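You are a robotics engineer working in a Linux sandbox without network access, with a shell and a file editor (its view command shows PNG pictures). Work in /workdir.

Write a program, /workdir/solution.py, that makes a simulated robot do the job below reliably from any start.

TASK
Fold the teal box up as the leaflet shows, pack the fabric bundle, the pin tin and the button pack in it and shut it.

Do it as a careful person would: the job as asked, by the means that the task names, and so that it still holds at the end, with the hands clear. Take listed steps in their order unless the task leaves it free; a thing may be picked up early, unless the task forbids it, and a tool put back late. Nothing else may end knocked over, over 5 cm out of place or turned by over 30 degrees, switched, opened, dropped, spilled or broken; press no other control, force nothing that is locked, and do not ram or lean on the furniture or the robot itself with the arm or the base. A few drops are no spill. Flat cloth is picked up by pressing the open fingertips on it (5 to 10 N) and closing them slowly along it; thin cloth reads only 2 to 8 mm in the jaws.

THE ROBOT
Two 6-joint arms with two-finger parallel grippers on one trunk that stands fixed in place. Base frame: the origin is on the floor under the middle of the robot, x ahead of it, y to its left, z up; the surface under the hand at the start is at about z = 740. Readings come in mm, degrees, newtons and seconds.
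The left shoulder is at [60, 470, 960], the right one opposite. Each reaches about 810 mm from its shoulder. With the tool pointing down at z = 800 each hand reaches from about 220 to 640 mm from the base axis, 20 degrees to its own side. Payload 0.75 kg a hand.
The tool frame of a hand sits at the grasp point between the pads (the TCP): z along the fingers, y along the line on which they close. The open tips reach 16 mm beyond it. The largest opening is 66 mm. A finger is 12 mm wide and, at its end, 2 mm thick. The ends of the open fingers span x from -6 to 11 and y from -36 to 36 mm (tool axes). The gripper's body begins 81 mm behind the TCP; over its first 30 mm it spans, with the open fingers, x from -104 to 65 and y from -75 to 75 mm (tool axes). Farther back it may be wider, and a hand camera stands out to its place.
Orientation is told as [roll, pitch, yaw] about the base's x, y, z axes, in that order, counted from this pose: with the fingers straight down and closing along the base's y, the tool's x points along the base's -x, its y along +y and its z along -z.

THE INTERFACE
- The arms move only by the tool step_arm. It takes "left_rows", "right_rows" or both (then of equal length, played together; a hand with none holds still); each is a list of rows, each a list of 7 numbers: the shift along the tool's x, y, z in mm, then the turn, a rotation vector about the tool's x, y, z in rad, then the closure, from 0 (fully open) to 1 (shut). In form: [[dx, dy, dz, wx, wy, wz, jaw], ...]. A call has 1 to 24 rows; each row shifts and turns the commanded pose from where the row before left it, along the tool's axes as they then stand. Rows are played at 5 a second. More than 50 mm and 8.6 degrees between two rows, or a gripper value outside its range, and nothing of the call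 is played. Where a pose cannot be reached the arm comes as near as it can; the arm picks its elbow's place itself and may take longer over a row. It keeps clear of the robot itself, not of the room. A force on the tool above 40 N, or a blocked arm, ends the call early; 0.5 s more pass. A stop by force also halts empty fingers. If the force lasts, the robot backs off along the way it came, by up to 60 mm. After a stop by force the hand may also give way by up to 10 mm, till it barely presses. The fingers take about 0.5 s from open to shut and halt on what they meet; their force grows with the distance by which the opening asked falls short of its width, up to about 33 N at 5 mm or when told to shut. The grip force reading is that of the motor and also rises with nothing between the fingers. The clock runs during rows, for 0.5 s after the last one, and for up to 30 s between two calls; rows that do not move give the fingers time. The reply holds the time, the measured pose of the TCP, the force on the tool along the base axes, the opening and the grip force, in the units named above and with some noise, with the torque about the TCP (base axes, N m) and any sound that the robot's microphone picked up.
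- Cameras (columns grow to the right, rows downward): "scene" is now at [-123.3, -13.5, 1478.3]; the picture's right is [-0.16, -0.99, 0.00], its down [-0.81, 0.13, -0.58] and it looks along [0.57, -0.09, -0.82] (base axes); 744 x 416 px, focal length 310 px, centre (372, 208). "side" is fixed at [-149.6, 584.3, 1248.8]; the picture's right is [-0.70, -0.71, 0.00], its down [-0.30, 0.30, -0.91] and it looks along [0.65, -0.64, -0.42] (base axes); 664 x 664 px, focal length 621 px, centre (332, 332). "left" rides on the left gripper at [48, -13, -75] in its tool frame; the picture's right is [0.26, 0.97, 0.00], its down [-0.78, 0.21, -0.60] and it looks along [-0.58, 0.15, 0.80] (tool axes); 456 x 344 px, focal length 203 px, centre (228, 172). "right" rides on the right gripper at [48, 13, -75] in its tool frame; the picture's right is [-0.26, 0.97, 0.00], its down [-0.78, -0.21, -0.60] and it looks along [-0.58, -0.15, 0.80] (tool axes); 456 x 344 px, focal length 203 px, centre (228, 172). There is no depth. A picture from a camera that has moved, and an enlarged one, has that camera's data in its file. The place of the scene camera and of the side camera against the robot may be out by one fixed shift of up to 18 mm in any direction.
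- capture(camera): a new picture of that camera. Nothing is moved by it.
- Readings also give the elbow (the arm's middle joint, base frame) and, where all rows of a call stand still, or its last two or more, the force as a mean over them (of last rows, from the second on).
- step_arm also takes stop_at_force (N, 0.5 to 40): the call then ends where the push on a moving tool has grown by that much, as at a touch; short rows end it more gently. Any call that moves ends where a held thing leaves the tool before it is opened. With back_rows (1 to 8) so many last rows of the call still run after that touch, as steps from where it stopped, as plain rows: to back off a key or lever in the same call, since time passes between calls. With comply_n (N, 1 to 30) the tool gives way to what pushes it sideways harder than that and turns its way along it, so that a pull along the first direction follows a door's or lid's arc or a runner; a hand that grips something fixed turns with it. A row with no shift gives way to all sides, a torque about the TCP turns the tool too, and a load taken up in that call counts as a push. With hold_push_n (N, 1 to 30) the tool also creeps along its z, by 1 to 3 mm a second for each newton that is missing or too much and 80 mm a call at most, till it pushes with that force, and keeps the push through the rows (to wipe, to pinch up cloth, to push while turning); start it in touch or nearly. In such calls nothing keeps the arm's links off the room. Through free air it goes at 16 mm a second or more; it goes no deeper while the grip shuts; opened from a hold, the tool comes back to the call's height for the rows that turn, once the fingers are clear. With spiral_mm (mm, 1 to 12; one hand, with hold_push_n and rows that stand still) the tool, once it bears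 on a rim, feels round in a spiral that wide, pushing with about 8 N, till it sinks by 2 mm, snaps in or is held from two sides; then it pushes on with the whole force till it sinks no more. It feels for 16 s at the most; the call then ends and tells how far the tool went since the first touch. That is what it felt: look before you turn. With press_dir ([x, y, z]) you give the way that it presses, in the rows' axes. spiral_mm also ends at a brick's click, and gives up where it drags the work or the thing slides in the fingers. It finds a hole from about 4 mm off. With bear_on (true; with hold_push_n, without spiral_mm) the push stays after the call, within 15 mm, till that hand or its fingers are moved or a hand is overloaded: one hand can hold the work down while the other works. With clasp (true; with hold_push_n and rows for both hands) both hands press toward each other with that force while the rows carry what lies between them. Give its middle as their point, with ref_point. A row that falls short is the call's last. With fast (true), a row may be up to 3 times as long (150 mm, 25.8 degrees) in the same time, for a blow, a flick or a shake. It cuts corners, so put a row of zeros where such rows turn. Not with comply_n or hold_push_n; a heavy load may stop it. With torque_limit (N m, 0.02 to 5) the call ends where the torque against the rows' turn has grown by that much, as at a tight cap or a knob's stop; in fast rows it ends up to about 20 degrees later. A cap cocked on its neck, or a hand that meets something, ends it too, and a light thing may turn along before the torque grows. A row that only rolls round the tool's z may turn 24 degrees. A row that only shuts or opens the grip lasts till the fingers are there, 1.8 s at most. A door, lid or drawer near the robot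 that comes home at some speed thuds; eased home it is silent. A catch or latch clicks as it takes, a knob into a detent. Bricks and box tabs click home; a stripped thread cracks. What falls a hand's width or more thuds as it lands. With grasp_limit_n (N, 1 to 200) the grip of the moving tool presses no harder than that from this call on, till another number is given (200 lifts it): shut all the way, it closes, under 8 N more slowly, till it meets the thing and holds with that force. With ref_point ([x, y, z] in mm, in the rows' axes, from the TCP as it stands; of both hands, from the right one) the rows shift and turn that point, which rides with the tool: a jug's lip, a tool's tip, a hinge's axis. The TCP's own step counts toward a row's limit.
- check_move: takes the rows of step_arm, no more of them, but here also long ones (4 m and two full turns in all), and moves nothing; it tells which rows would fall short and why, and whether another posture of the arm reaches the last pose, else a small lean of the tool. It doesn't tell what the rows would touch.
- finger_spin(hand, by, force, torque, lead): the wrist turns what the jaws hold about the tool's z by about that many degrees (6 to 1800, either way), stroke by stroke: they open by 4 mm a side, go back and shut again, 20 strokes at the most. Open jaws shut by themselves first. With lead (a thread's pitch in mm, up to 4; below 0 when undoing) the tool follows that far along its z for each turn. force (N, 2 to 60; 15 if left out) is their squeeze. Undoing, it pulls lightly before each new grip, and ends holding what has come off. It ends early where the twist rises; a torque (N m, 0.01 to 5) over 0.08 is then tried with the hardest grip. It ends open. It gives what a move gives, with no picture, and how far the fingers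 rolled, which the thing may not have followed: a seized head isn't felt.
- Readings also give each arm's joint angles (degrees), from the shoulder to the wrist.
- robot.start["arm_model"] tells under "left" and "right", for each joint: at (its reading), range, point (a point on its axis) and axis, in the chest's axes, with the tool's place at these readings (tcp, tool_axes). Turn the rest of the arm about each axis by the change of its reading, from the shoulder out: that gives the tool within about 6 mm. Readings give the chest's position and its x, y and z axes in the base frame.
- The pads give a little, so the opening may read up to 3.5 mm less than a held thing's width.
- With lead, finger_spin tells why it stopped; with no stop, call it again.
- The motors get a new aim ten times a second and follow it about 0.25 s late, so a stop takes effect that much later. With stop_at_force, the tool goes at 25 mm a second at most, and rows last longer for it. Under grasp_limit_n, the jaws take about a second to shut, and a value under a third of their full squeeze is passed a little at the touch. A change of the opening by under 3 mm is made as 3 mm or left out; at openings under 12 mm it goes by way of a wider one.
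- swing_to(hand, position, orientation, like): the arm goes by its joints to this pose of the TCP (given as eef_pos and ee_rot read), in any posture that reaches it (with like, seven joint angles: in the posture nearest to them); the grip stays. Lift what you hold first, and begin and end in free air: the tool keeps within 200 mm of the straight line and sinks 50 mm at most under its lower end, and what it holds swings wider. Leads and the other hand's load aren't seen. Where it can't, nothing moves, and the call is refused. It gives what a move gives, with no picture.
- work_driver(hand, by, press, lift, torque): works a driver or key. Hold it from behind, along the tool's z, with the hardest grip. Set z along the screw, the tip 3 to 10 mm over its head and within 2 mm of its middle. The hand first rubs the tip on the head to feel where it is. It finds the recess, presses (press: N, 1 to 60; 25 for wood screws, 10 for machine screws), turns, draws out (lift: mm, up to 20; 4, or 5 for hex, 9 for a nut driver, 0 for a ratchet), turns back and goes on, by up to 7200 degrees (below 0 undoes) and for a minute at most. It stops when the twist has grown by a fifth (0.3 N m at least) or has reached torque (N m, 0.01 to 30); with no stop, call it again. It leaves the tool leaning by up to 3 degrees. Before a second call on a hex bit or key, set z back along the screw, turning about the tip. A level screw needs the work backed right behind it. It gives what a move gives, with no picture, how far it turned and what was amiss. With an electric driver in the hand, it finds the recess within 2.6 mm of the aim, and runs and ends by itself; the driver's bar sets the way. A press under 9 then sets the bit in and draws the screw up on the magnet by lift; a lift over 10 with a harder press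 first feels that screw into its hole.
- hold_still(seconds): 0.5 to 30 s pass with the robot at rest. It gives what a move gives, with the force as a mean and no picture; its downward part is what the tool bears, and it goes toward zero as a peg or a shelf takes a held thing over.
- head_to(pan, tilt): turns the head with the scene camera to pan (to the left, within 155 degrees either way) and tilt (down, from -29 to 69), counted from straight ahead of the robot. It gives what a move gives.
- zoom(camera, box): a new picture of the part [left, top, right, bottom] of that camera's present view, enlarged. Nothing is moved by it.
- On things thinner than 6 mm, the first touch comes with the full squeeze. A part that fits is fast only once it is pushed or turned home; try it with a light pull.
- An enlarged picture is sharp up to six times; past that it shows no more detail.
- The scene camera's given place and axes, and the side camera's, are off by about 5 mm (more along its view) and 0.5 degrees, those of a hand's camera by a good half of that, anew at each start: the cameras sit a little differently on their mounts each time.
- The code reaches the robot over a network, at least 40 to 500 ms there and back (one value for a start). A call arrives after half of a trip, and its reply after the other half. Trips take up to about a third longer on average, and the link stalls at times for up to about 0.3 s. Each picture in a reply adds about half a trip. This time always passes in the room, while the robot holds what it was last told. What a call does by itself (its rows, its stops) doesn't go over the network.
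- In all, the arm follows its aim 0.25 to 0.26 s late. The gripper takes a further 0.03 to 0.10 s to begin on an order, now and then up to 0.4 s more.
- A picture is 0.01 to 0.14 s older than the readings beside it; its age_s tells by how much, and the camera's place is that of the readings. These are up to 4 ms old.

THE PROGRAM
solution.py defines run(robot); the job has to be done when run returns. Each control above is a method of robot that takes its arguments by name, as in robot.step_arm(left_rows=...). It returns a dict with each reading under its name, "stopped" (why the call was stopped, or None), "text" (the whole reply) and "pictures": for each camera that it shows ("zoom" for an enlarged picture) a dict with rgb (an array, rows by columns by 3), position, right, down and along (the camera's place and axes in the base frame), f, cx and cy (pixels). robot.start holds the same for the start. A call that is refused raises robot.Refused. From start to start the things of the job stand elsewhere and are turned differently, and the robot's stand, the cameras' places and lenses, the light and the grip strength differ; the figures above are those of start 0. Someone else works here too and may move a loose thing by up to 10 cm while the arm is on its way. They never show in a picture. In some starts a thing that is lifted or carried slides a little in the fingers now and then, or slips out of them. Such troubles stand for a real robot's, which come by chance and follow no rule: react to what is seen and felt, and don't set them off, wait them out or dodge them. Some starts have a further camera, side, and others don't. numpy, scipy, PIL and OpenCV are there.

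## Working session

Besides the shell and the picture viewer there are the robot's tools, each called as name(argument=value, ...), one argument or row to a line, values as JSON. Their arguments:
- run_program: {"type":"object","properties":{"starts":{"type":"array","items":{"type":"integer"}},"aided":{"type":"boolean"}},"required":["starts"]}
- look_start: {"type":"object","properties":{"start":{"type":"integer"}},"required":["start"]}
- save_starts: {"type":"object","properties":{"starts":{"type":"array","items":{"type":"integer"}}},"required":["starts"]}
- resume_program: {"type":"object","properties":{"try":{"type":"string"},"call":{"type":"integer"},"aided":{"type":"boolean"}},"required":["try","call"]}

Start 0 reads:
time: 0.0
left_eef_pos: [355.1, 221.5, 1019.9]
left_ee_rot: [0.5, 0.5, -0.1]
left_wrist_force: [0.2, -0.8, 1.0]
left_ft_torque: [0.0, 0.02, 0.03]
left_width: 65.9
left_grip_force: 0.0
left_joint angles: [40.1, 5.9, 0.0, 90.4, 0.0, 84.4, 40.0]
left_elbow: [129.0, 412.0, 1252.1]
right_eef_pos: [279.6, -78.8, 1051.3]
right_ee_rot: [-0.6, 0.3, 0.1]
right_wrist_force: [0.5, -0.2, 0.2]
right_ft_torque: [-0.01, 0.01, 0.03]
right_width: 65.9
right_grip_force: 0.0
right_joint angles: [60.7, 18.6, 0.0, 66.4, 0.0, 95.7, 60.6]
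right_elbow: [134.1, -336.9, 1225.0]
chest position: [0.1, -0.1, 960.2]
chest axes: [[1.0, 0.0, 0.0], [0.0, 1.0, 0.0], [0.0, 0.0, 1.0]]
head pan, tilt: [-9.2, 54.8]
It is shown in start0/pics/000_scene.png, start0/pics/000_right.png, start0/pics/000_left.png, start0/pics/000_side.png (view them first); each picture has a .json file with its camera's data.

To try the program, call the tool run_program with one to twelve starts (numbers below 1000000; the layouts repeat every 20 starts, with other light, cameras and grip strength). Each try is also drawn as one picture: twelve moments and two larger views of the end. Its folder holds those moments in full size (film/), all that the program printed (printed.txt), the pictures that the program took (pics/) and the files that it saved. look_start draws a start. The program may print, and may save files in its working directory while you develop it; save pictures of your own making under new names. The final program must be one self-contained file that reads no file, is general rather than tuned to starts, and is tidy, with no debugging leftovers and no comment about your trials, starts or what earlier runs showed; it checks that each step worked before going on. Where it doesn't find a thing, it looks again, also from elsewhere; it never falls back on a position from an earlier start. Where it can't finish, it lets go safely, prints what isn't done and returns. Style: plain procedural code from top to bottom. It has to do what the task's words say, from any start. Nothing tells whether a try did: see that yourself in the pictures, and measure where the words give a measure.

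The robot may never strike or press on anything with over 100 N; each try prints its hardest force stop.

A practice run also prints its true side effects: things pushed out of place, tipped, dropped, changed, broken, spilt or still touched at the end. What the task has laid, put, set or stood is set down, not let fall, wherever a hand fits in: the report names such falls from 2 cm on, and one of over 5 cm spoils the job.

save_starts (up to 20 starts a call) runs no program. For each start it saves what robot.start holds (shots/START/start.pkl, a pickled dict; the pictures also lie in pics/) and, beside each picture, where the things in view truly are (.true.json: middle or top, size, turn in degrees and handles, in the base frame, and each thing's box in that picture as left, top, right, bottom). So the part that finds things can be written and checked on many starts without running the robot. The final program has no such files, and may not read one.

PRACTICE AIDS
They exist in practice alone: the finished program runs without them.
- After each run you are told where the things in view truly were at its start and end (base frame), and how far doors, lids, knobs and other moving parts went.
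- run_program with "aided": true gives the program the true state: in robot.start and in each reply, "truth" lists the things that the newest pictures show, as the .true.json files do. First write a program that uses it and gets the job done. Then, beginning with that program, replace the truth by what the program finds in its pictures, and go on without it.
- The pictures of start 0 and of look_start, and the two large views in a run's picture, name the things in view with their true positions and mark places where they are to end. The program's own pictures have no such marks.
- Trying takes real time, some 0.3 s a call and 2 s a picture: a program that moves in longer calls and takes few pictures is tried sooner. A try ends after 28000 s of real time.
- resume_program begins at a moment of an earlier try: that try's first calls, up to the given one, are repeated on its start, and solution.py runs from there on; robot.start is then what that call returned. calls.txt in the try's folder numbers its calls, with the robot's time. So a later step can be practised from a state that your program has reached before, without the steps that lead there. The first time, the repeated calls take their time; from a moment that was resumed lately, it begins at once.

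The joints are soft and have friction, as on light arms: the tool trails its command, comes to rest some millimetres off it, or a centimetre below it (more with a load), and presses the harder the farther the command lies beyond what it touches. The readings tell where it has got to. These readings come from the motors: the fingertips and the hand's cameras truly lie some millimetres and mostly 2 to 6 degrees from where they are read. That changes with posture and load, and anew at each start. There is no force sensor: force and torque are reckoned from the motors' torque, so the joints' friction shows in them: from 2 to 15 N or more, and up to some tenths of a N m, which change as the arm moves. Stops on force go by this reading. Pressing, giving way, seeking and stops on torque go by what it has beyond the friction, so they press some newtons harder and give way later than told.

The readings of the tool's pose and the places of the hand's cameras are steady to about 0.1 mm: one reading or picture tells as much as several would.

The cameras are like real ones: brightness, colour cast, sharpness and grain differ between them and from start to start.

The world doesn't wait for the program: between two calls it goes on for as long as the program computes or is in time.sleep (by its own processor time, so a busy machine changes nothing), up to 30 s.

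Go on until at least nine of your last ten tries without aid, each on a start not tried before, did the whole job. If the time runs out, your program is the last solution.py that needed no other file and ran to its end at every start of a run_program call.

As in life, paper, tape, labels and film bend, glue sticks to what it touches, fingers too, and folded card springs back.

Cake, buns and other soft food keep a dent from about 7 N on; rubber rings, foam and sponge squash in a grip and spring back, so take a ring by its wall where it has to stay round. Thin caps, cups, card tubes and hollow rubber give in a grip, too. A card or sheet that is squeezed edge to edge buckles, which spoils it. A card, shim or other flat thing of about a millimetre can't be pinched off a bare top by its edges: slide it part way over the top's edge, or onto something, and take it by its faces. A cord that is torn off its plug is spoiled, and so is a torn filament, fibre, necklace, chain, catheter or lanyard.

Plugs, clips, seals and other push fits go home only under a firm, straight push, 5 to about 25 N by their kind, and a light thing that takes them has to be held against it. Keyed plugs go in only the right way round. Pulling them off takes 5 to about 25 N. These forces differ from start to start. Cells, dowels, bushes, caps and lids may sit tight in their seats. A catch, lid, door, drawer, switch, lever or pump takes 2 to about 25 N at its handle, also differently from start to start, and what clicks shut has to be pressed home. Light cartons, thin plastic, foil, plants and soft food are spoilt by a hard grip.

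```bash
cd /workdir; ls -laR . | head -50; cat start0/pics/*.json; nproc; free -g; python3 -V; pip list 2>/dev/null
```

```text
.:
total 16
drwxr-xr-x  4 agent agent 4096 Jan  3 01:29 .
drwxr-xr-x 22 root  root  4096 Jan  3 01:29 ..
drwxr-xr-x  2 agent agent 4096 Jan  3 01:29 pics
drwxr-xr-x  3 agent agent 4096 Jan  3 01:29 start0

./pics:
total 8
drwxr-xr-x 2 agent agent 4096 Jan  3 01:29 .
drwxr-xr-x 4 agent agent 4096 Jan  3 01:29 ..

./start0:
total 12
drwxr-xr-x 3 agent agent 4096 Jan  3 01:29 .
drwxr-xr-x 4 agent agent 4096 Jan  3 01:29 ..
drwxr-xr-x 2 agent agent 4096 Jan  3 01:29 pics

./start0/pics:
total 1552
drwxr-xr-x 2 agent agent   4096 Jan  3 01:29 .
drwxr-xr-x 3 agent agent   4096 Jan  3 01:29 ..
-rw-r--r-- 1 agent agent    195 Jan  1  1970 000_left.json
-rw-r--r-- 1 agent agent 196826 Jan  1  1970 000_left.png
-rw-r--r-- 1 agent agent    197 Jan  1  1970 000_right.json
-rw-r--r-- 1 agent agent 264535 Jan  1  1970 000_right.png
-rw-r--r-- 1 agent agent    197 Jan  1  1970 000_scene.json
-rw-r--r-- 1 agent agent 504148 Jan  1  1970 000_scene.png
-rw-r--r-- 1 agent agent    196 Jan  1  1970 000_side.json
-rw-r--r-- 1 agent agent 587895 Jan  1  1970 000_side.png
{"position": [307.6, 208.1, 1095.6], "right": [-0.2539, 0.9672, 0.009], "down": [0.7812, 0.1996, 0.5915], "along": [0.5702, 0.1573, -0.8063], "f": 203.4, "cx": 228.0, "cy": 172.0, "age_s": 0.043}{"position": [230.3, -64.6, 1125.9], "right": [0.255, 0.9669, -0.0131], "down": [0.7792, -0.1975, 0.5948], "along": [0.5724, -0.1619, -0.8039], "f": 203.4, "cx": 228.0, "cy": 172.0, "age_s": 0.048}{"position": [-123.3, -13.5, 1478.3], "right": [-0.1594, -0.9872, 0.0], "down": [-0.8063, 0.1302, -0.5769], "along": [0.5695, -0.092, -0.8168], "f": 310.3, "cx": 372.0, "cy": 208.0, "age_s": 0.043}{"position": [-149.6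, 584.3, 1248.8], "right": [-0.7006, -0.7136, 0.0], "down": [-0.301, 0.2955, -0.9067], "along": [0.647, -0.6352, -0.4218], "f": 620.7, "cx": 332.0, "cy": 332.0, "age_s": 0.016}2
               total        used        free      shared  buff/cache   available
Mem:               3           0           3           0           0           3
Swap:              0           0           0
Python 3.13.15
```

View /workdir/start0/pics/000_scene.png

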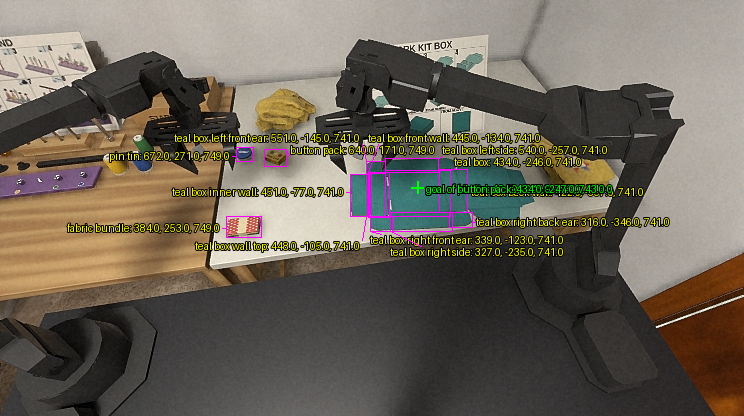

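View /workdir/start0/pics/000_side.png

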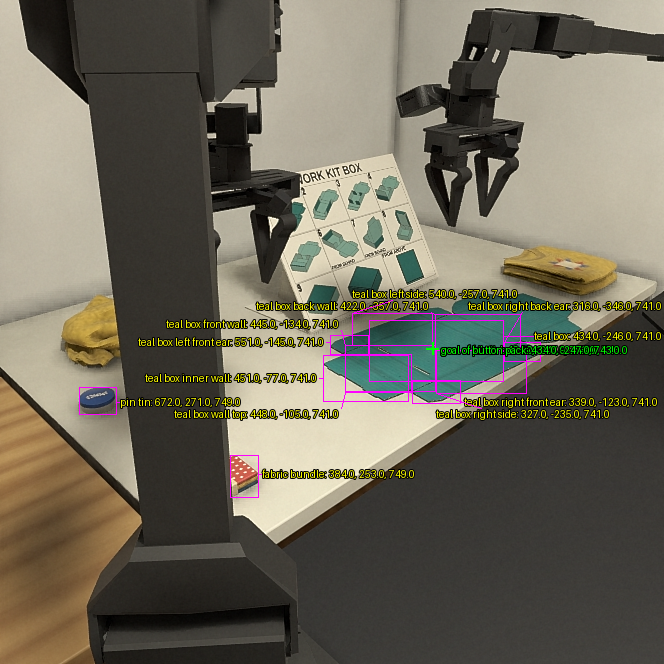

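View /workdir/start0/pics/000_left.png

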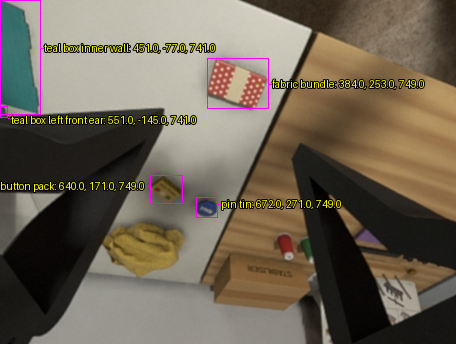

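View /workdir/start0/pics/000_right.png

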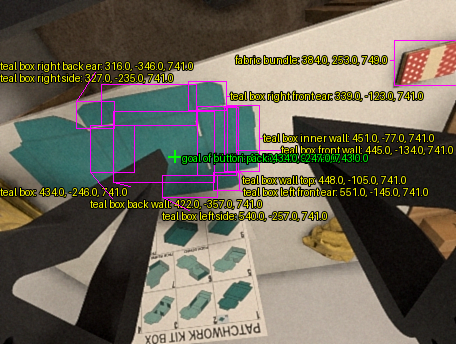

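save_starts(
  starts=[0,1,2,3,4,5,6,7,8,9],
)

```text
shots/0: start.pkl, pics/000_scene.true.json, pics/000_right.true.json, pics/000_left.true.json, pics/000_side.true.json
shots/1: start.pkl, pics/000_scene.true.json, pics/000_right.true.json, pics/000_left.true.json, pics/000_side.true.json
shots/2: start.pkl, pics/000_scene.true.json, pics/000_right.true.json, pics/000_left.true.json, pics/000_side.true.json
shots/3: start.pkl, pics/000_scene.true.json, pics/000_right.true.json, pics/000_left.true.json, pics/000_side.true.json
shots/4: start.pkl, pics/000_scene.true.json, pics/000_right.true.json, pics/000_left.true.json, pics/000_side.true.json
shots/5: start.pkl, pics/000_scene.true.json, pics/000_right.true.json, pics/000_left.true.json, pics/000_side.true.json
shots/6: start.pkl, pics/000_scene.true.json, pics/000_right.true.json, pics/000_left.true.json, pics/000_side.true.json
shots/7: start.pkl, pics/000_scene.true.json, pics/000_right.true.json, pics/000_left.true.json, pics/000_side.true.json
shots/8: start.pkl, pics/000_scene.true.json, pics/000_right.true.json, pics/000_left.true.json, pics/000_side.true.json
shots/9: start.pkl, pics/000_scene.true.json, pics/000_right.true.json, pics/000_left.true.json, pics/000_side.true.json
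```

```bash
cd /workdir; ls -R shots/0 shots/1; cat shots/0/pics/000_scene.true.json; echo; python3 -c "
import pickle
s=pickle.load(open('shots/0/start.pkl','rb'))
for k,v in s.items():
    if k=='pictures':
        for c,p in v.items(): print(c,{a:(b if a!='rgb' else b.shape) for a,b in p.items()})
    else: print(k,':',v)
"
```

```text
shots/0:
pics
start.pkl

shots/0/pics:
000_left.json
000_left.png
000_left.true.json
000_right.json
000_right.png
000_right.true.json
000_scene.json
000_scene.png
000_scene.true.json
000_side.json
000_side.png
000_side.true.json

shots/1:
pics
start.pkl

shots/1/pics:
000_left.json
000_left.png
000_left.true.json
000_right.json
000_right.png
000_right.true.json
000_scene.json
000_scene.png
000_scene.true.json
000_side.json
000_side.png
000_side.true.json
{"time_s": 0.0, "things": [{"name": "teal box", "centre": [434.0, -246.0, 741.0], "size": [163.0, 173.0, 3.0], "yaw": 174.0, "tilt": 0, "foot_top_z": [740.0, 743.0], "box": [385, 170, 450, 216]}, {"name": "fabric bundle", "centre": [384.0, 253.0, 749.0], "size": [85.0, 50.0, 18.0], "yaw": -92.0, "tilt": 0, "foot_top_z": [740.0, 758.0], "box": [226, 216, 261, 237]}, {"name": "teal box inside", "top": [434.0, -247.0, 743.0], "size": [136.0, 136.0], "yaw": 174.0}, {"name": "pin tin", "centre": [672.0, 271.0, 749.0], "size": [51.0, 51.0, 18.0], "yaw": 77.0, "tilt": 0, "foot_top_z": [740.0, 758.0], "box": [236, 147, 253, 161]}, {"name": "button pack", "centre": [640.0, 171.0, 749.0], "size": [55.0, 40.0, 18.0], "yaw": 54.0, "tilt": 0, "foot_top_z": [740.0, 758.0], "box": [264, 149, 286, 166]}, {"name": "teal box right front ear", "centre": [339.0, -123.0, 741.0], "handles": [[345.0, -101.0, 741.0]], "moves": "turns", "axis": [0.99, -0.1, 0.0], "pivot": [335.0, -152.0, 741.0], "now": -0.0,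 "shut_open": [90.0, 0.0], "box": [370, 216, 392, 231]}, {"name": "teal box right side", "centre": [327.0, -235.0, 741.0], "moves": "turns", "axis": [0.1, 0.99, 0.0], "pivot": [353.0, -237.0, 741.0], "now": -0.0, "shut_open": [90.0, 0.0], "box": [390, 212, 452, 231]}, {"name": "teal box inner wall", "centre": [451.0, -77.0, 741.0], "handles": [[453.0, -60.0, 741.0]], "moves": "turns", "axis": [0.99, -0.1, 0.0], "pivot": [448.0, -102.0, 741.0], "now": -0.0, "shut_open": [90.0, 0.0], "box": [350, 174, 369, 216]}, {"name": "teal box wall top", "centre": [448.0, -105.0, 741.0], "moves": "turns", "axis": [0.99, -0.1, 0.0], "pivot": [448.0, -109.0, 741.0], "now": -0.0, "shut_open": [90.0, 0.0], "box": [366, 174, 371, 216]}, {"name": "teal box front wall", "centre": [445.0, -134.0, 741.0], "moves": "turns", "axis": [0.99, -0.1, 0.0], "pivot": [442.0, -160.0, 741.0], "now": -0.0, "shut_open": [90.0, 0.0], "box": [368, 172, 389, 217]}, {"name": "teal box right back ear", "centre": [316.0, -346.0, 741.0], "handles": [[318.0, -368.0, 741.0]], "moves": "turns", "axis": [-0.99, 0.1, 0.0], "pivot": [318.0, -318.0, 741.0], "now": 0.0, "shut_open": [90.0, 0.0], "box": [449, 212, 472, 227]}, {"name": "teal box left front ear", "centre": [551.0, -145.0, 741.0], "handles": [[544.0, -121.0, 741.0]], "moves": "turns", "axis": [0.99, -0.1, 0.0], "pivot": [549.0, -174.0, 741.0], "now": -0.0, "shut_open": [90.0, 0.0], "box": [366, 161, 385, 173]}, {"name": "teal box back wall", "centre": [422.0, -357.0, 741.0], "moves": "turns", "axis": [-0.99, 0.1, 0.0], "pivot": [425.0, -332.0, 741.0], "now": -0.0, "shut_open": [90.0, 0.0], "box": [439, 169, 467, 212]}, {"name": "teal box left side", "centre": [540.0, -257.0, 741.0], "moves": "turns", "axis": [-0.1, -0.99, 0.0], "pivot": [515.0, -254.0, 741.0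], "now": -0.0, "shut_open": [90.0, 0.0], "box": [385, 158, 438, 172]}]}
stopped : None
text : time: 0.0
left_eef_pos: [355.1, 221.5, 1019.9]
left_ee_rot: [0.5, 0.5, -0.1]
left_wrist_force: [0.2, -0.8, 1.0]
left_ft_torque: [0.0, 0.02, 0.03]
left_width: 65.9
left_grip_force: 0.0
left_joint angles: [40.1, 5.9, 0.0, 90.4, 0.0, 84.4, 40.0]
left_elbow: [129.0, 412.0, 1252.1]
right_eef_pos: [279.6, -78.8, 1051.3]
right_ee_rot: [-0.6, 0.3, 0.1]
right_wrist_force: [0.5, -0.2, 0.2]
right_ft_torque: [-0.01, 0.01, 0.03]
right_width: 65.9
right_grip_force: 0.0
right_joint angles: [60.7, 18.6, 0.0, 66.4, 0.0, 95.7, 60.6]
right_elbow: [134.1, -336.9, 1225.0]
chest position: [0.1, -0.1, 960.2]
chest axes: [[1.0, 0.0, 0.0], [0.0, 1.0, 0.0], [0.0, 0.0, 1.0]]
head pan, tilt: [-9.2, 54.8]
time : 0.0
left_eef_pos : [355.1, 221.5, 1019.9]
left_ee_rot : [0.5, 0.5, -0.1]
left_wrist_force : [0.2, -0.8, 1.0]
left_ft_torque : [0.0, 0.02, 0.03]
left_width : 65.9
left_grip_force : 0.0
left_joint angles : [40.1, 5.9, 0.0, 90.4, 0.0, 84.4, 40.0]
left_elbow : [129.0, 412.0, 1252.1]
right_eef_pos : [279.6, -78.8, 1051.3]
right_ee_rot : [-0.6, 0.3, 0.1]
right_wrist_force : [0.5, -0.2, 0.2]
right_ft_torque : [-0.01, 0.01, 0.03]
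right_width : 65.9
right_grip_force : 0.0
right_joint angles : [60.7, 18.6, 0.0, 66.4, 0.0, 95.7, 60.6]
right_elbow : [134.1, -336.9, 1225.0]
chest position : [0.1, -0.1, 960.2]
chest axes : [[1.0, 0.0, 0.0], [0.0, 1.0, 0.0], [0.0, 0.0, 1.0]]
head pan, tilt : [-9.2, 54.8]
scene {'position': array([-123.3,  -13.5, 1478.3]), 'right': array([-0.1594, -0.9872,  0.    ]), 'down': array([-0.8063,  0.1302, -0.5769]), 'along': array([ 0.5695, -0.092 , -0.8168]), 'f': 310.3, 'cx': 372.0, 'cy': 208.0, 'age_s': 0.043, 'rgb': (416, 744, 3)}
right {'position': array([ 230.3,  -64.6, 1125.9]), 'right': array([ 0.255 ,  0.9669, -0.0131]), 'down': array([ 0.7792, -0.1975,  0.5948]), 'along': array([ 0.5724, -0.1619, -0.8039]), 'f': 203.4, 'cx': 228.0, 'cy': 172.0, 'age_s': 0.048, 'rgb': (344, 456, 3)}
left {'position': array([ 307.6,  208.1, 1095.6]), 'right': array([-0.2539,  0.9672,  0.009 ]), 'down': array([0.7812, 0.1996, 0.5915]), 'along': array([ 0.5702,  0.1573, -0.8063]), 'f': 203.4, 'cx': 228.0, 'cy': 172.0, 'age_s': 0.043, 'rgb': (344, 456, 3)}
side {'position': array([-149.6,  584.3, 1248.8]), 'right': array([-0.7006, -0.7136,  0.    ]), 'down': array([-0.301 ,  0.2955, -0.9067]), 'along': array([ 0.647 , -0.6352, -0.4218]), 'f': 620.7, 'cx': 332.0, 'cy': 332.0, 'age_s': 0.016, 'rgb': (664, 664, 3)}
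arm_model : {'left': {'at': [40.12, 5.88, 0.0, 90.42, -0.02, 84.39, 39.98], 'range': [[-175.0, 175.0], [-104.0, 70.0], [0.0, 0.0], [2.0, 178.0], [-175.0, 175.0], [-105.0, 126.0], [-175.0, 175.0]], 'point': [[60.0, 470.0, -48.1], [60.0, 470.0, 0.0], [60.0, 470.0, 0.0], [128.8, 412.0, 292.3], [280.8, 283.9, 270.4], [356.8, 219.9, 259.4], [355.9, 220.7, 154.7]], 'axis': [[0.0, 0.0, -1.0], [0.6444, 0.7647, 0.0], [0.0, 0.0, 0.0], [0.6444, 0.7647, 0.0], [-0.7601, 0.6405, 0.1096], [0.6444, 0.7647, 0.0003], [0.009, -0.0079, 0.9999]], 'slides': [False, False, False, False, False, False, False], 'tcp': [355.1, 221.5, 59.7], 'tool_axes': [[-1.0, 0.0016, 0.0082], [0.0017, 1.0, 0.0079], [-0.0082, 0.0079, -0.9999]]}, 'right': {'at': [60.72, 18.63, 0.0, 66.41, 0.01, 95.7, 60.6], 'range': [[-175.0, 175.0], [-104.0, 70.0], [0.0, 0.0], [2.0, 178.0], [-175.0, 175.0], [-105.0, 126.0], [-175.0, 175.0]], 'point': [[60.0, -470.0, -48.0], [60.0, -470.0, 0.0], [60.0, -470.0, 0.0], [134.5, -337.2, 265.3], [231.9, -163.4, 282.6], [280.6, -76.5, 291.2], [280.0, -77.7, 186.5]], 'axis': [[0.0, 0.0, 1.0], [-0.8722, 0.4891, 0.0], [0.0, 0.0, 0.0], [-0.8722, 0.4891, 0.0], [0.4872, 0.869, 0.0865], [-0.8723, 0.4891, 0.0002], [-0.0064, -0.0111, -0.9999]], 'slides': [False, False, False, False, False, False, False], 'tcp': [279.4, -78.7, 91.5], 'tool_axes': [[-1.0, -0.0013, 0.0056], [-0.0014, 0.9999, -0.0111], [-0.0056, -0.0111, -0.9999]]}}
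```

save_starts(
  starts=[10,11,12,13,14,15,16,17,18,19],
)

```text
shots/10: start.pkl, pics/000_scene.true.json, pics/000_right.true.json, pics/000_left.true.json, pics/000_side.true.json
shots/11: start.pkl, pics/000_scene.true.json, pics/000_right.true.json, pics/000_left.true.json, pics/000_side.true.json
shots/12: start.pkl, pics/000_scene.true.json, pics/000_right.true.json, pics/000_left.true.json, pics/000_side.true.json
shots/13: start.pkl, pics/000_scene.true.json, pics/000_right.true.json, pics/000_left.true.json, pics/000_side.true.json
shots/14: start.pkl, pics/000_scene.true.json, pics/000_right.true.json, pics/000_left.true.json, pics/000_side.true.json
shots/15: start.pkl, pics/000_scene.true.json, pics/000_right.true.json, pics/000_left.true.json, pics/000_side.true.json
shots/16: start.pkl, pics/000_scene.true.json, pics/000_right.true.json, pics/000_left.true.json, pics/000_side.true.json
shots/17: start.pkl, pics/000_scene.true.json, pics/000_right.true.json, pics/000_left.true.json, pics/000_side.true.json
shots/18: start.pkl, pics/000_scene.true.json, pics/000_right.true.json, pics/000_left.true.json, pics/000_side.true.json
shots/19: start.pkl, pics/000_scene.true.json, pics/000_right.true.json, pics/000_left.true.json, pics/000_side.true.json
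```

```bash
cd /workdir; cat > mont.py <<'E'
import sys
from PIL import Image, ImageDraw
def mont(files, out, cols=2, scale=1.0, labels=None):
    ims=[Image.open(f).convert('RGB') for f in files]
    w=int(max(i.width for i in ims)*scale); h=int(max(i.height for i in ims)*scale)
    rows=(len(ims)+cols-1)//cols
    M=Image.new('RGB',(w*cols,h*rows))
    for k,i in enumerate(ims):
        i=i.resize((int(i.width*scale),int(i.height*scale)),Image.LANCZOS)
        ImageDraw.Draw(i).text((3,3),labels[k] if labels else files[k][-30:],fill=(255,255,0))
        M.paste(i,((k%cols)*w,(k//cols)*h))
    M.save(out)
if __name__=='__main__':
    mont(sys.argv[4:],sys.argv[1],int(sys.argv[2]),float(sys.argv[3]))
E
python3 mont.py pics/m.png 2 1 shots/{0,1,2,3,4,5,6,7}/pics/000_scene.png
```

```text
(no output)
```

View /workdir/pics/m.png

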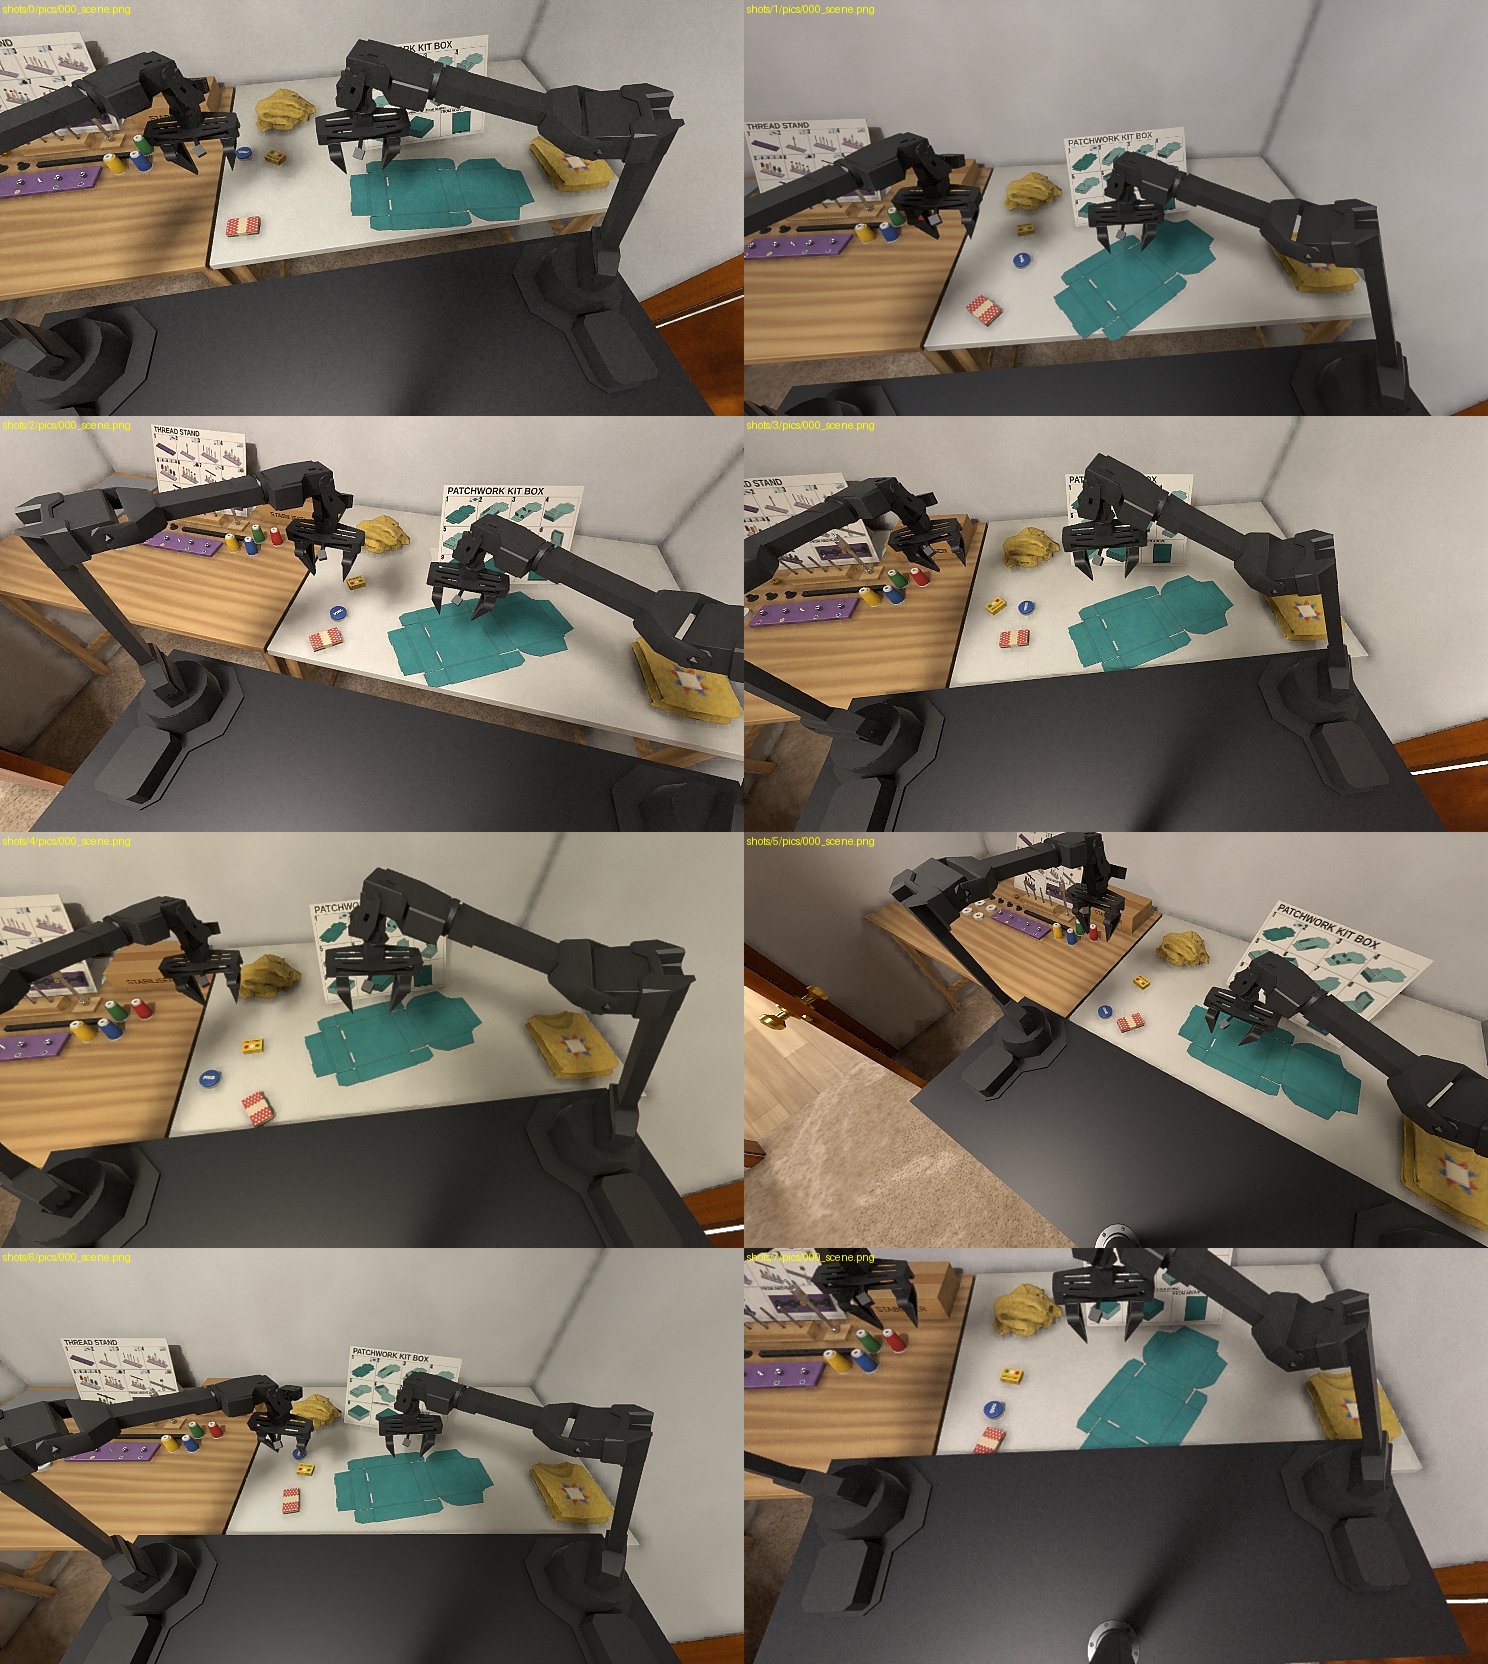

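```bash
cd /workdir; python3 -c "
import json,glob,pickle
for s in range(20):
    T={}
    for f in glob.glob(f'shots/{s}/pics/*.true.json'):
        for t in json.load(open(f))['things']: T[t['name']]=t
    st=pickle.load(open(f'shots/{s}/start.pkl','rb'))
    print(s, *[f\"{n[:6]} {T[n]['centre']} {T[n]['yaw']} {T[n]['size']} |\" if n in T else n+' -' for n in ['teal box','fabric bundle','pin tin','button pack']], list(st['pictures']), st['pictures']['scene']['f'], st['pictures']['scene']['position'], st['head pan, tilt'])
    if s==0: N=set(T)
    N|=set(T)
print(N)
"
cat > solution.py <<'E'
import numpy as np
from PIL import Image
def run(robot):
    r=robot.step_arm(right_rows=[[0,-40,0,0,0,0,0]]*9+[[20,0,0,0,0,0,0]]*2, left_rows=[[0,20,0,0,0,0,0]]*11)
    print(r['text'])
    r=robot.capture(camera='scene')
    print(r['text'], r.keys())
    r=robot.zoom(camera='scene',box=[430,60,600,180])
    print(r['text'], {k:v for k,v in r['pictures']['zoom'].items() if k!='rgb'}, r['pictures']['zoom']['rgb'].shape)
    r=robot.zoom(camera='scene',box=[440,80,520,130])
    r=robot.zoom(camera='scene',box=[510,80,590,130])
    r=robot.zoom(camera='scene',box=[440,110,520,170])
    r=robot.zoom(camera='scene',box=[510,110,590,170])
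    r=robot.zoom(camera='scene',box=[380,160,590,290])
    r=robot.zoom(camera='scene',box=[380,190,480,280])
    r=robot.zoom(camera='scene',box=[480,165,580,255])
E
```

```text
0 teal b [434.0, -246.0, 741.0] 174.0 [163.0, 173.0, 3.0] | fabric [384.0, 253.0, 749.0] -92.0 [85.0, 50.0, 18.0] | pin ti [672.0, 271.0, 749.0] 77.0 [51.0, 51.0, 18.0] | button [640.0, 171.0, 749.0] 54.0 [55.0, 40.0, 18.0] | ['scene', 'right', 'left', 'side'] 310.3 [-123.3  -13.5 1478.3] [-9.2, 54.8]
1 teal b [443.0, -76.0, 741.0] -146.0 [163.0, 173.0, 3.0] | fabric [369.0, 307.0, 749.0] 51.0 [85.0, 50.0, 18.0] | pin ti [531.0, 231.0, 749.0] -153.0 [51.0, 51.0, 18.0] | button [670.0, 239.0, 749.0] -79.0 [55.0, 40.0, 18.0] | ['scene', 'right', 'left', 'side'] 304.8 [-106.6   -7.9 1500.8] [-4.5, 40.9]
2 teal b [459.0, -90.0, 741.0] -150.0 [163.0, 173.0, 3.0] | fabric [353.0, 280.0, 749.0] 127.0 [85.0, 50.0, 18.0] | pin ti [455.0, 275.0, 749.0] -37.0 [51.0, 51.0, 18.0] | button [601.0, 262.0, 749.0] -54.0 [55.0, 40.0, 18.0] | ['scene', 'right', 'left', 'side'] 310.0 [-119.8   23.  1484.8] [14.8, 50.6]
3 teal b [370.0, -107.0, 741.0] -163.0 [163.0, 173.0, 3.0] | fabric [359.0, 262.0, 749.0] -89.0 [85.0, 50.0, 18.0] | pin ti [476.0, 234.0, 749.0] -4.0 [51.0, 51.0, 18.0] | button [497.0, 337.0, 749.0] 134.0 [55.0, 40.0, 18.0] | ['scene', 'right', 'left', 'side'] 280.2 [-123.1   -8.7 1477.8] [-6.0, 55.1]
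4 teal b [463.0, -91.0, 741.0] -167.0 [163.0, 173.0, 3.0] | fabric [265.0, 226.0, 749.0] -151.0 [85.0, 50.0, 18.0] | pin ti [370.0, 362.0, 749.0] -96.0 [51.0, 51.0, 18.0] | button [470.0, 261.0, 749.0] -87.0 [55.0, 40.0, 18.0] | ['scene', 'right', 'left', 'side'] 307.6 [-118.1  -11.5 1484.1] [-7.4, 51.0]
5 teal b [451.0, -65.0, 741.0] -179.0 [163.0, 173.0, 3.0] | fabric [325.0, 285.0, 749.0] -36.0 [85.0, 50.0, 18.0] | pin ti [316.0, 384.0, 749.0] -123.0 [51.0, 51.0, 18.0] | button [514.0, 348.0, 749.0] -106.0 [55.0, 40.0, 18.0] | ['scene', 'right', 'left', 'side'] 255.2 [-139.    43.2 1473.9] [32.4, 57.8]
6 teal b [403.0, -74.0, 741.0] -171.0 [163.0, 173.0, 3.0] | fabric [332.0, 257.0, 749.0] -170.0 [85.0, 50.0, 18.0] | pin ti [535.0, 265.0, 749.0] -1.0 [51.0, 51.0, 18.0] | button [460.0, 231.0, 749.0] -98.0 [55.0, 40.0, 18.0] | ['scene', 'right', 'left', 'side'] 262.0 [-1.1440e+02 -1.2000e+00  1.4881e+03] [-0.7, 48.5]
7 teal b [336.0, -103.0, 741.0] -126.0 [163.0, 173.0, 3.0] | fabric [247.0, 299.0, 749.0] 159.0 [85.0, 50.0, 18.0] | pin ti [349.0, 299.0, 749.0] 171.0 [51.0, 51.0, 18.0] | button [464.0, 263.0, 749.0] 75.0 [55.0, 40.0, 18.0] | ['scene', 'right', 'left', 'side'] 317.7 [-136.4   -3.6 1465.1] [-2.9, 64.5]
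8 teal b [347.0, -41.0, 741.0] -142.0 [163.0, 173.0, 3.0] | fabric [267.0, 383.0, 749.0] -145.0 [85.0, 50.0, 18.0] | pin ti [361.0, 314.0, 749.0] -98.0 [51.0, 51.0, 18.0] | button [477.0, 330.0, 749.0] -21.0 [55.0, 40.0, 18.0] | ['scene', 'right', 'left', 'side'] 292.2 [-115.1   13.1 1488.2] [8.0, 48.4]
9 teal b [395.0, -74.0, 741.0] -144.0 [163.0, 173.0, 3.0] | fabric [379.0, 308.0, 749.0] 80.0 [85.0, 50.0, 18.0] | pin ti [261.0, 245.0, 749.0] 22.0 [51.0, 51.0, 18.0] | button [676.0, 257.0, 749.0] 98.0 [55.0, 40.0, 18.0] | ['scene', 'right', 'left', 'side'] 269.1 [-127.2   29.  1478.5] [19.9, 54.7]
10 teal b [433.0, -26.0, 741.0] 162.0 [163.0, 173.0, 3.0] | fabric [372.0, 343.0, 749.0] 19.0 [85.0, 50.0, 18.0] | pin ti [413.0, 245.0, 749.0] 135.0 [51.0, 51.0, 18.0] | button [573.0, 306.0, 749.0] -93.0 [55.0, 40.0, 18.0] | ['scene', 'right', 'left', 'side'] 333.3 [-123.5   37.9 1486.7] [24.4, 49.3]
11 teal b [427.0, -24.0, 741.0] -169.0 [163.0, 173.0, 3.0] | fabric [235.0, 382.0, 749.0] 132.0 [85.0, 50.0, 18.0] | pin ti [441.0, 397.0, 749.0] -34.0 [51.0, 51.0, 18.0] | button [334.0, 428.0, 749.0] -90.0 [55.0, 40.0, 18.0] | ['scene', 'right', 'left', 'side'] 307.8 [-141.6   42.4 1471.4] [33.0, 59.6]
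12 teal b [497.0, -67.0, 741.0] -157.0 [163.0, 173.0, 3.0] | fabric [342.0, 267.0, 749.0] -103.0 [85.0, 50.0, 18.0] | pin ti [607.0, 272.0, 749.0] -60.0 [51.0, 51.0, 18.0] | button [503.0, 304.0, 749.0] 103.0 [55.0, 40.0, 18.0] | ['scene', 'right', 'left', 'side'] 286.1 [-107.9   14.5 1500. ] [8.3, 41.4]
13 teal b [395.0, -23.0, 741.0] 175.0 [163.0, 173.0, 3.0] | fabric [391.0, 321.0, 749.0] -92.0 [85.0, 50.0, 18.0] | pin ti [488.0, 309.0, 749.0] 62.0 [51.0, 51.0, 18.0] | button [312.0, 246.0, 749.0] 36.0 [55.0, 40.0, 18.0] | ['scene', 'right', 'left', 'side'] 260.1 [-130.2   -9.5 1470.9] [-7.1, 60.0]
14 teal b [391.0, -64.0, 741.0] -154.0 [163.0, 173.0, 3.0] | fabric [299.0, 333.0, 749.0] 40.0 [85.0, 50.0, 18.0] | pin ti [445.0, 225.0, 749.0] 39.0 [51.0, 51.0, 18.0] | button [551.0, 261.0, 749.0] -17.0 [55.0, 40.0, 18.0] | ['scene', 'right', 'left', 'side'] 274.2 [-133.8   25.1 1470.9] [18.9, 60.0]
15 teal b [367.0, -85.0, 741.0] -141.0 [163.0, 173.0, 3.0] | fabric [269.0, 271.0, 749.0] 10.0 [85.0, 50.0, 18.0] | pin ti [457.0, 249.0, 749.0] -9.0 [51.0, 51.0, 18.0] | button [550.0, 303.0, 749.0] 57.0 [55.0, 40.0, 18.0] | ['scene', 'right', 'left', 'side'] 277.6 [-110.5   14.3 1495.4] [8.4, 44.1]
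16 teal b [452.0, -23.0, 741.0] -169.0 [163.0, 173.0, 3.0] | fabric [384.0, 347.0, 749.0] -28.0 [85.0, 50.0, 18.0] | pin ti [494.0, 360.0, 749.0] 163.0 [51.0, 51.0, 18.0] | button [549.0, 270.0, 749.0] -158.0 [55.0, 40.0, 18.0] | ['scene', 'right', 'left', 'side'] 303.1 [-115.     8.3 1487.7] [5.1, 48.7]
17 teal b [386.0, -42.0, 741.0] -145.0 [163.0, 173.0, 3.0] | fabric [345.0, 365.0, 749.0] -100.0 [85.0, 50.0, 18.0] | pin ti [524.0, 376.0, 749.0] 152.0 [51.0, 51.0, 18.0] | button [502.0, 291.0, 749.0] -73.0 [55.0, 40.0, 18.0] | ['scene', 'right', 'left', 'side'] 286.0 [-116.8   -2.7 1484.7] [-1.7, 50.5]
18 teal b [409.0, -43.0, 741.0] -152.0 [163.0, 173.0, 3.0] | fabric [307.0, 315.0, 749.0] 22.0 [85.0, 50.0, 18.0] | pin ti [412.0, 303.0, 749.0] 44.0 [51.0, 51.0, 18.0] | button [636.0, 315.0, 749.0] -13.0 [55.0, 40.0, 18.0] | ['scene', 'right', 'left', 'side'] 260.3 [-114.1  -16.8 1490.6] [-10.3, 46.9]
19 teal b [471.0, -49.0, 741.0] -168.0 [163.0, 173.0, 3.0] | fabric [379.0, 243.0, 749.0] 108.0 [85.0, 50.0, 18.0] | pin ti [542.0, 271.0, 749.0] -101.0 [51.0, 51.0, 18.0] | button [432.0, 360.0, 749.0] -66.0 [55.0, 40.0, 18.0] | ['scene', 'right', 'left', 'side'] 323.0 [-124.2   29.6 1481.9] [19.7, 52.4]
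{'teal box inner wall', 'pin tin', 'teal box front wall', 'teal box right back ear', 'teal box back wall', 'teal box wall top', 'thread cone', 'teal box lid', 'teal box right side', 'teal box', 'teal box right lid wing', 'teal box left front ear', 'button pack', 'yellow t-shirt', 'teal box inside', 'teal box left back ear', 'teal box right front ear', 'teal box left side', 'fabric bundle'}
```

run_program(
  starts=[2],
  aided=true,
)

```text
start 2: the program ran to its end; ended at 6 s after 10 calls; force stops 0; side effects: none; picture: runs/003_start2/film.png
truly, at the start (base frame, mm): teal box middle [459.0, -90.0, 741.0], turned -150.0 degrees; fabric bundle middle [353.0, 280.0, 749.0], turned 127.0 degrees; teal box inside top [459.0, -91.0, 743.0], turned -150.0 degrees; pin tin middle [455.0, 275.0, 749.0], turned -37.0 degrees; button pack middle [601.0, 262.0, 749.0], turned -54.0 degrees; teal box right front ear middle [310.0, -46.0, 741.0], turned to -0.0 degrees (shut 90.0, open 0.0); teal box front wall middle [403.0, 8.0, 741.0], turned to -0.0 degrees (shut 90.0, open 0.0); teal box wall top middle [388.0, 33.0, 741.0], turned to -0.0 degrees (shut 90.0, open 0.0); teal box right side middle [366.0, -143.0, 741.0], turned to -0.0 degrees (shut 90.0, open 0.0); teal box inner wall middle [374.0, 57.0, 741.0], turned to -0.0 degrees (shut 90.0, open 0.0); teal box left front ear middle [495.0, 61.0, 741.0], turned to -0.0 degrees (shut 90.0, open 0.0); teal box left side middle [552.0, -36.0, 741.0], turned to -0.0 degrees (shut 90.0, open 0.0); teal box right back ear middle [422.0, -240.0, 741.0], turned to 0.0 degrees (shut 90.0, open 0.0); teal box back wall middle [515.0, -187.0, 741.0], turned to -0.0 degrees (shut 90.0, open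 0.0); teal box left back ear middle [607.0, -133.0, 741.0], turned to 0.0 degrees (shut 90.0, open 0.0); teal box right lid wing middle [486.0, -331.0, 741.0], turned to 0.0 degrees (shut 90.0, open 0.0)
truly, at the end (base frame, mm): teal box middle [459.0, -90.0, 741.0], turned -150.0 degrees; fabric bundle middle [353.0, 280.0, 749.0], turned 127.0 degrees; teal box inside top [459.0, -91.0, 743.0], turned -150.0 degrees; pin tin middle [455.0, 275.0, 749.0], turned -37.0 degrees; button pack middle [601.0, 262.0, 749.0], turned -54.0 degrees; teal box right lid wing middle [486.0, -331.0, 741.0], turned to 0.0 degrees (shut 90.0, open 0.0); teal box right back ear middle [422.0, -240.0, 741.0], turned to 0.0 degrees (shut 90.0, open 0.0); folded yellow t-shirt middle [468.0, -653.0, 771.0], turned -89.0 degrees; folded yellow t-shirt middle [466.0, -650.0, 750.0], turned -91.0 degrees; teal box right side middle [366.0, -143.0, 741.0], turned to -0.0 degrees (shut 90.0, open 0.0); teal box lid middle [568.0, -280.0, 741.0], turned to 0.0 degrees (shut 90.0, open 0.0); teal box back wall middle [515.0, -187.0, 741.0], turned to -0.0 degrees (shut 90.0, open 0.0); teal box lid flap middle [619.0, -369.0, 741.0], turned to 0.0 degrees (shut 90.0, open 0.0); teal box right front ear middle [310.0, -46.0, 741.0], turned to -0.0 degrees (shut 90.0, open 0.0); teal box left lid wing middle [653.0, -235.0, 741.0], turned to 0.0 degrees (shut 90.0, open 0.0)
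truly, parts that move: teal box right front ear turns from 90 (shut) to 0 (open) degrees: -0 at the start, -0 to -0 on the way, -0 at the end; teal box front wall turns from 90 (shut) to 0 (open) degrees: -0 at the start, -0 to -0 on the way, -0 at the end; teal box wall top turns from 90 (shut) to 0 (open) degrees: -0 at the start, -0 to -0 on the way, -0 at the end; teal box right side turns from 90 (shut) to 0 (open) degrees: -0 at the start, -0 to -0 on the way, -0 at the end; teal box inner wall turns from 90 (shut) to 0 (open) degrees: -0 at the start, -0 to -0 on the way, -0 at the end; teal box left front ear turns from 90 (shut) to 0 (open) degrees: -0 at the start, -0 to -0 on the way, -0 at the end; teal box left side turns from 90 (shut) to 0 (open) degrees: -0 at the start, -0 to -0 on the way, -0 at the end; teal box right back ear turns from 90 (shut) to 0 (open) degrees: 0 at the start, 0 to 0 on the way, 0 at the end
time: 2.9
left_eef_pos: [348.6, 453.2, 1020.6]
left_ee_rot: [-0.1, 1.1, -0.1]
left_wrist_force: [9.8, -1.5, 3.4]
left_ft_torque: [0.03, 0.0, 0.01]
left_width: 66.0
left_grip_force: 0.0
left_joint angles: [3.2, -11.9, 0.0, 110.6, 0.1, 82.5, 3.0]
left_elbow: [57.0, 469.9, 1266.1]
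right_eef_pos: [313.7, -412.8, 971.9]
right_ee_rot: [0.2, 0.9, 0.0]
right_wrist_force: [9.0, 0.9, 0.6]
right_ft_torque: [-0.02, -0.24, 0.09]
right_width: 66.0
right_grip_force: 0.1
right_joint angles: [12.4, -15.4, 0.0, 123.5, 0.4, 72.7, 12.3]
right_elbow: [38.1, -475.1, 1265.0]
left joints allow a turn about the tool's z of: [170.0, -170.0]
right joints allow a turn about the tool's z of: [160.0, -180.0]
chest position: [-0.1, -0.2, 960.0]
chest axes: [[1.0, 0.0, 0.0], [0.0, 1.0, 0.0], [0.0, 0.0, 1.0]]
head pan, tilt: [14.8, 50.6]
taken dict_keys(['stopped', 'text', 'taken', 'truth', 'pictures'])
3.47 times; it has an f, cx and cy of its own {'position': array([-119.8,   23. , 1484.8]), 'right': array([ 0.255 , -0.9669,  0.    ]), 'down': array([-0.7467, -0.1969, -0.6354]), 'along': array([ 0.6144,  0.162 , -0.7722]), 'f': 1074.8, 'cx': -123.7, 'cy': 513.1, 'age_s': 0.042} (416, 744, 3)
```

```bash
cd /workdir; ls -R runs/003_start2; cat runs/003_start2/calls.txt; cd runs/003_start2; python3 ../../mont.py ../../pics/m.png 2 1.2 $(ls pics/*zoom*.png | head -5)
```

```text
runs/003_start2:
calls.txt
film
film.png
pics
printed.txt
solution.py

runs/003_start2/film:
00_0s.png
01_0s.png
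02_0s.png
03_3s.png
04_3s.png
05_3s.png
06_3s.png
07_3s.png
08_3s.png
09_6s.png
10_6s.png
11_6s.png

runs/003_start2/pics:
000_left.json
000_left.png
000_right.json
000_right.png
000_scene.json
000_scene.png
000_side.json
000_side.png
002_scene.json
002_scene.png
003_zoom.json
003_zoom.png
004_zoom.json
004_zoom.png
005_zoom.json
005_zoom.png
006_zoom.json
006_zoom.png
007_zoom.json
007_zoom.png
008_zoom.json
008_zoom.png
009_zoom.json
009_zoom.png
010_zoom.json
010_zoom.png
1 2.9 s step_arm
2 3.1 s capture
3 3.5 s zoom
4 3.9 s zoom
5 4.3 s zoom
6 4.7 s zoom
7 5.1 s zoom
8 5.4 s zoom
9 5.8 s zoom
10 6.2 s zoom
```

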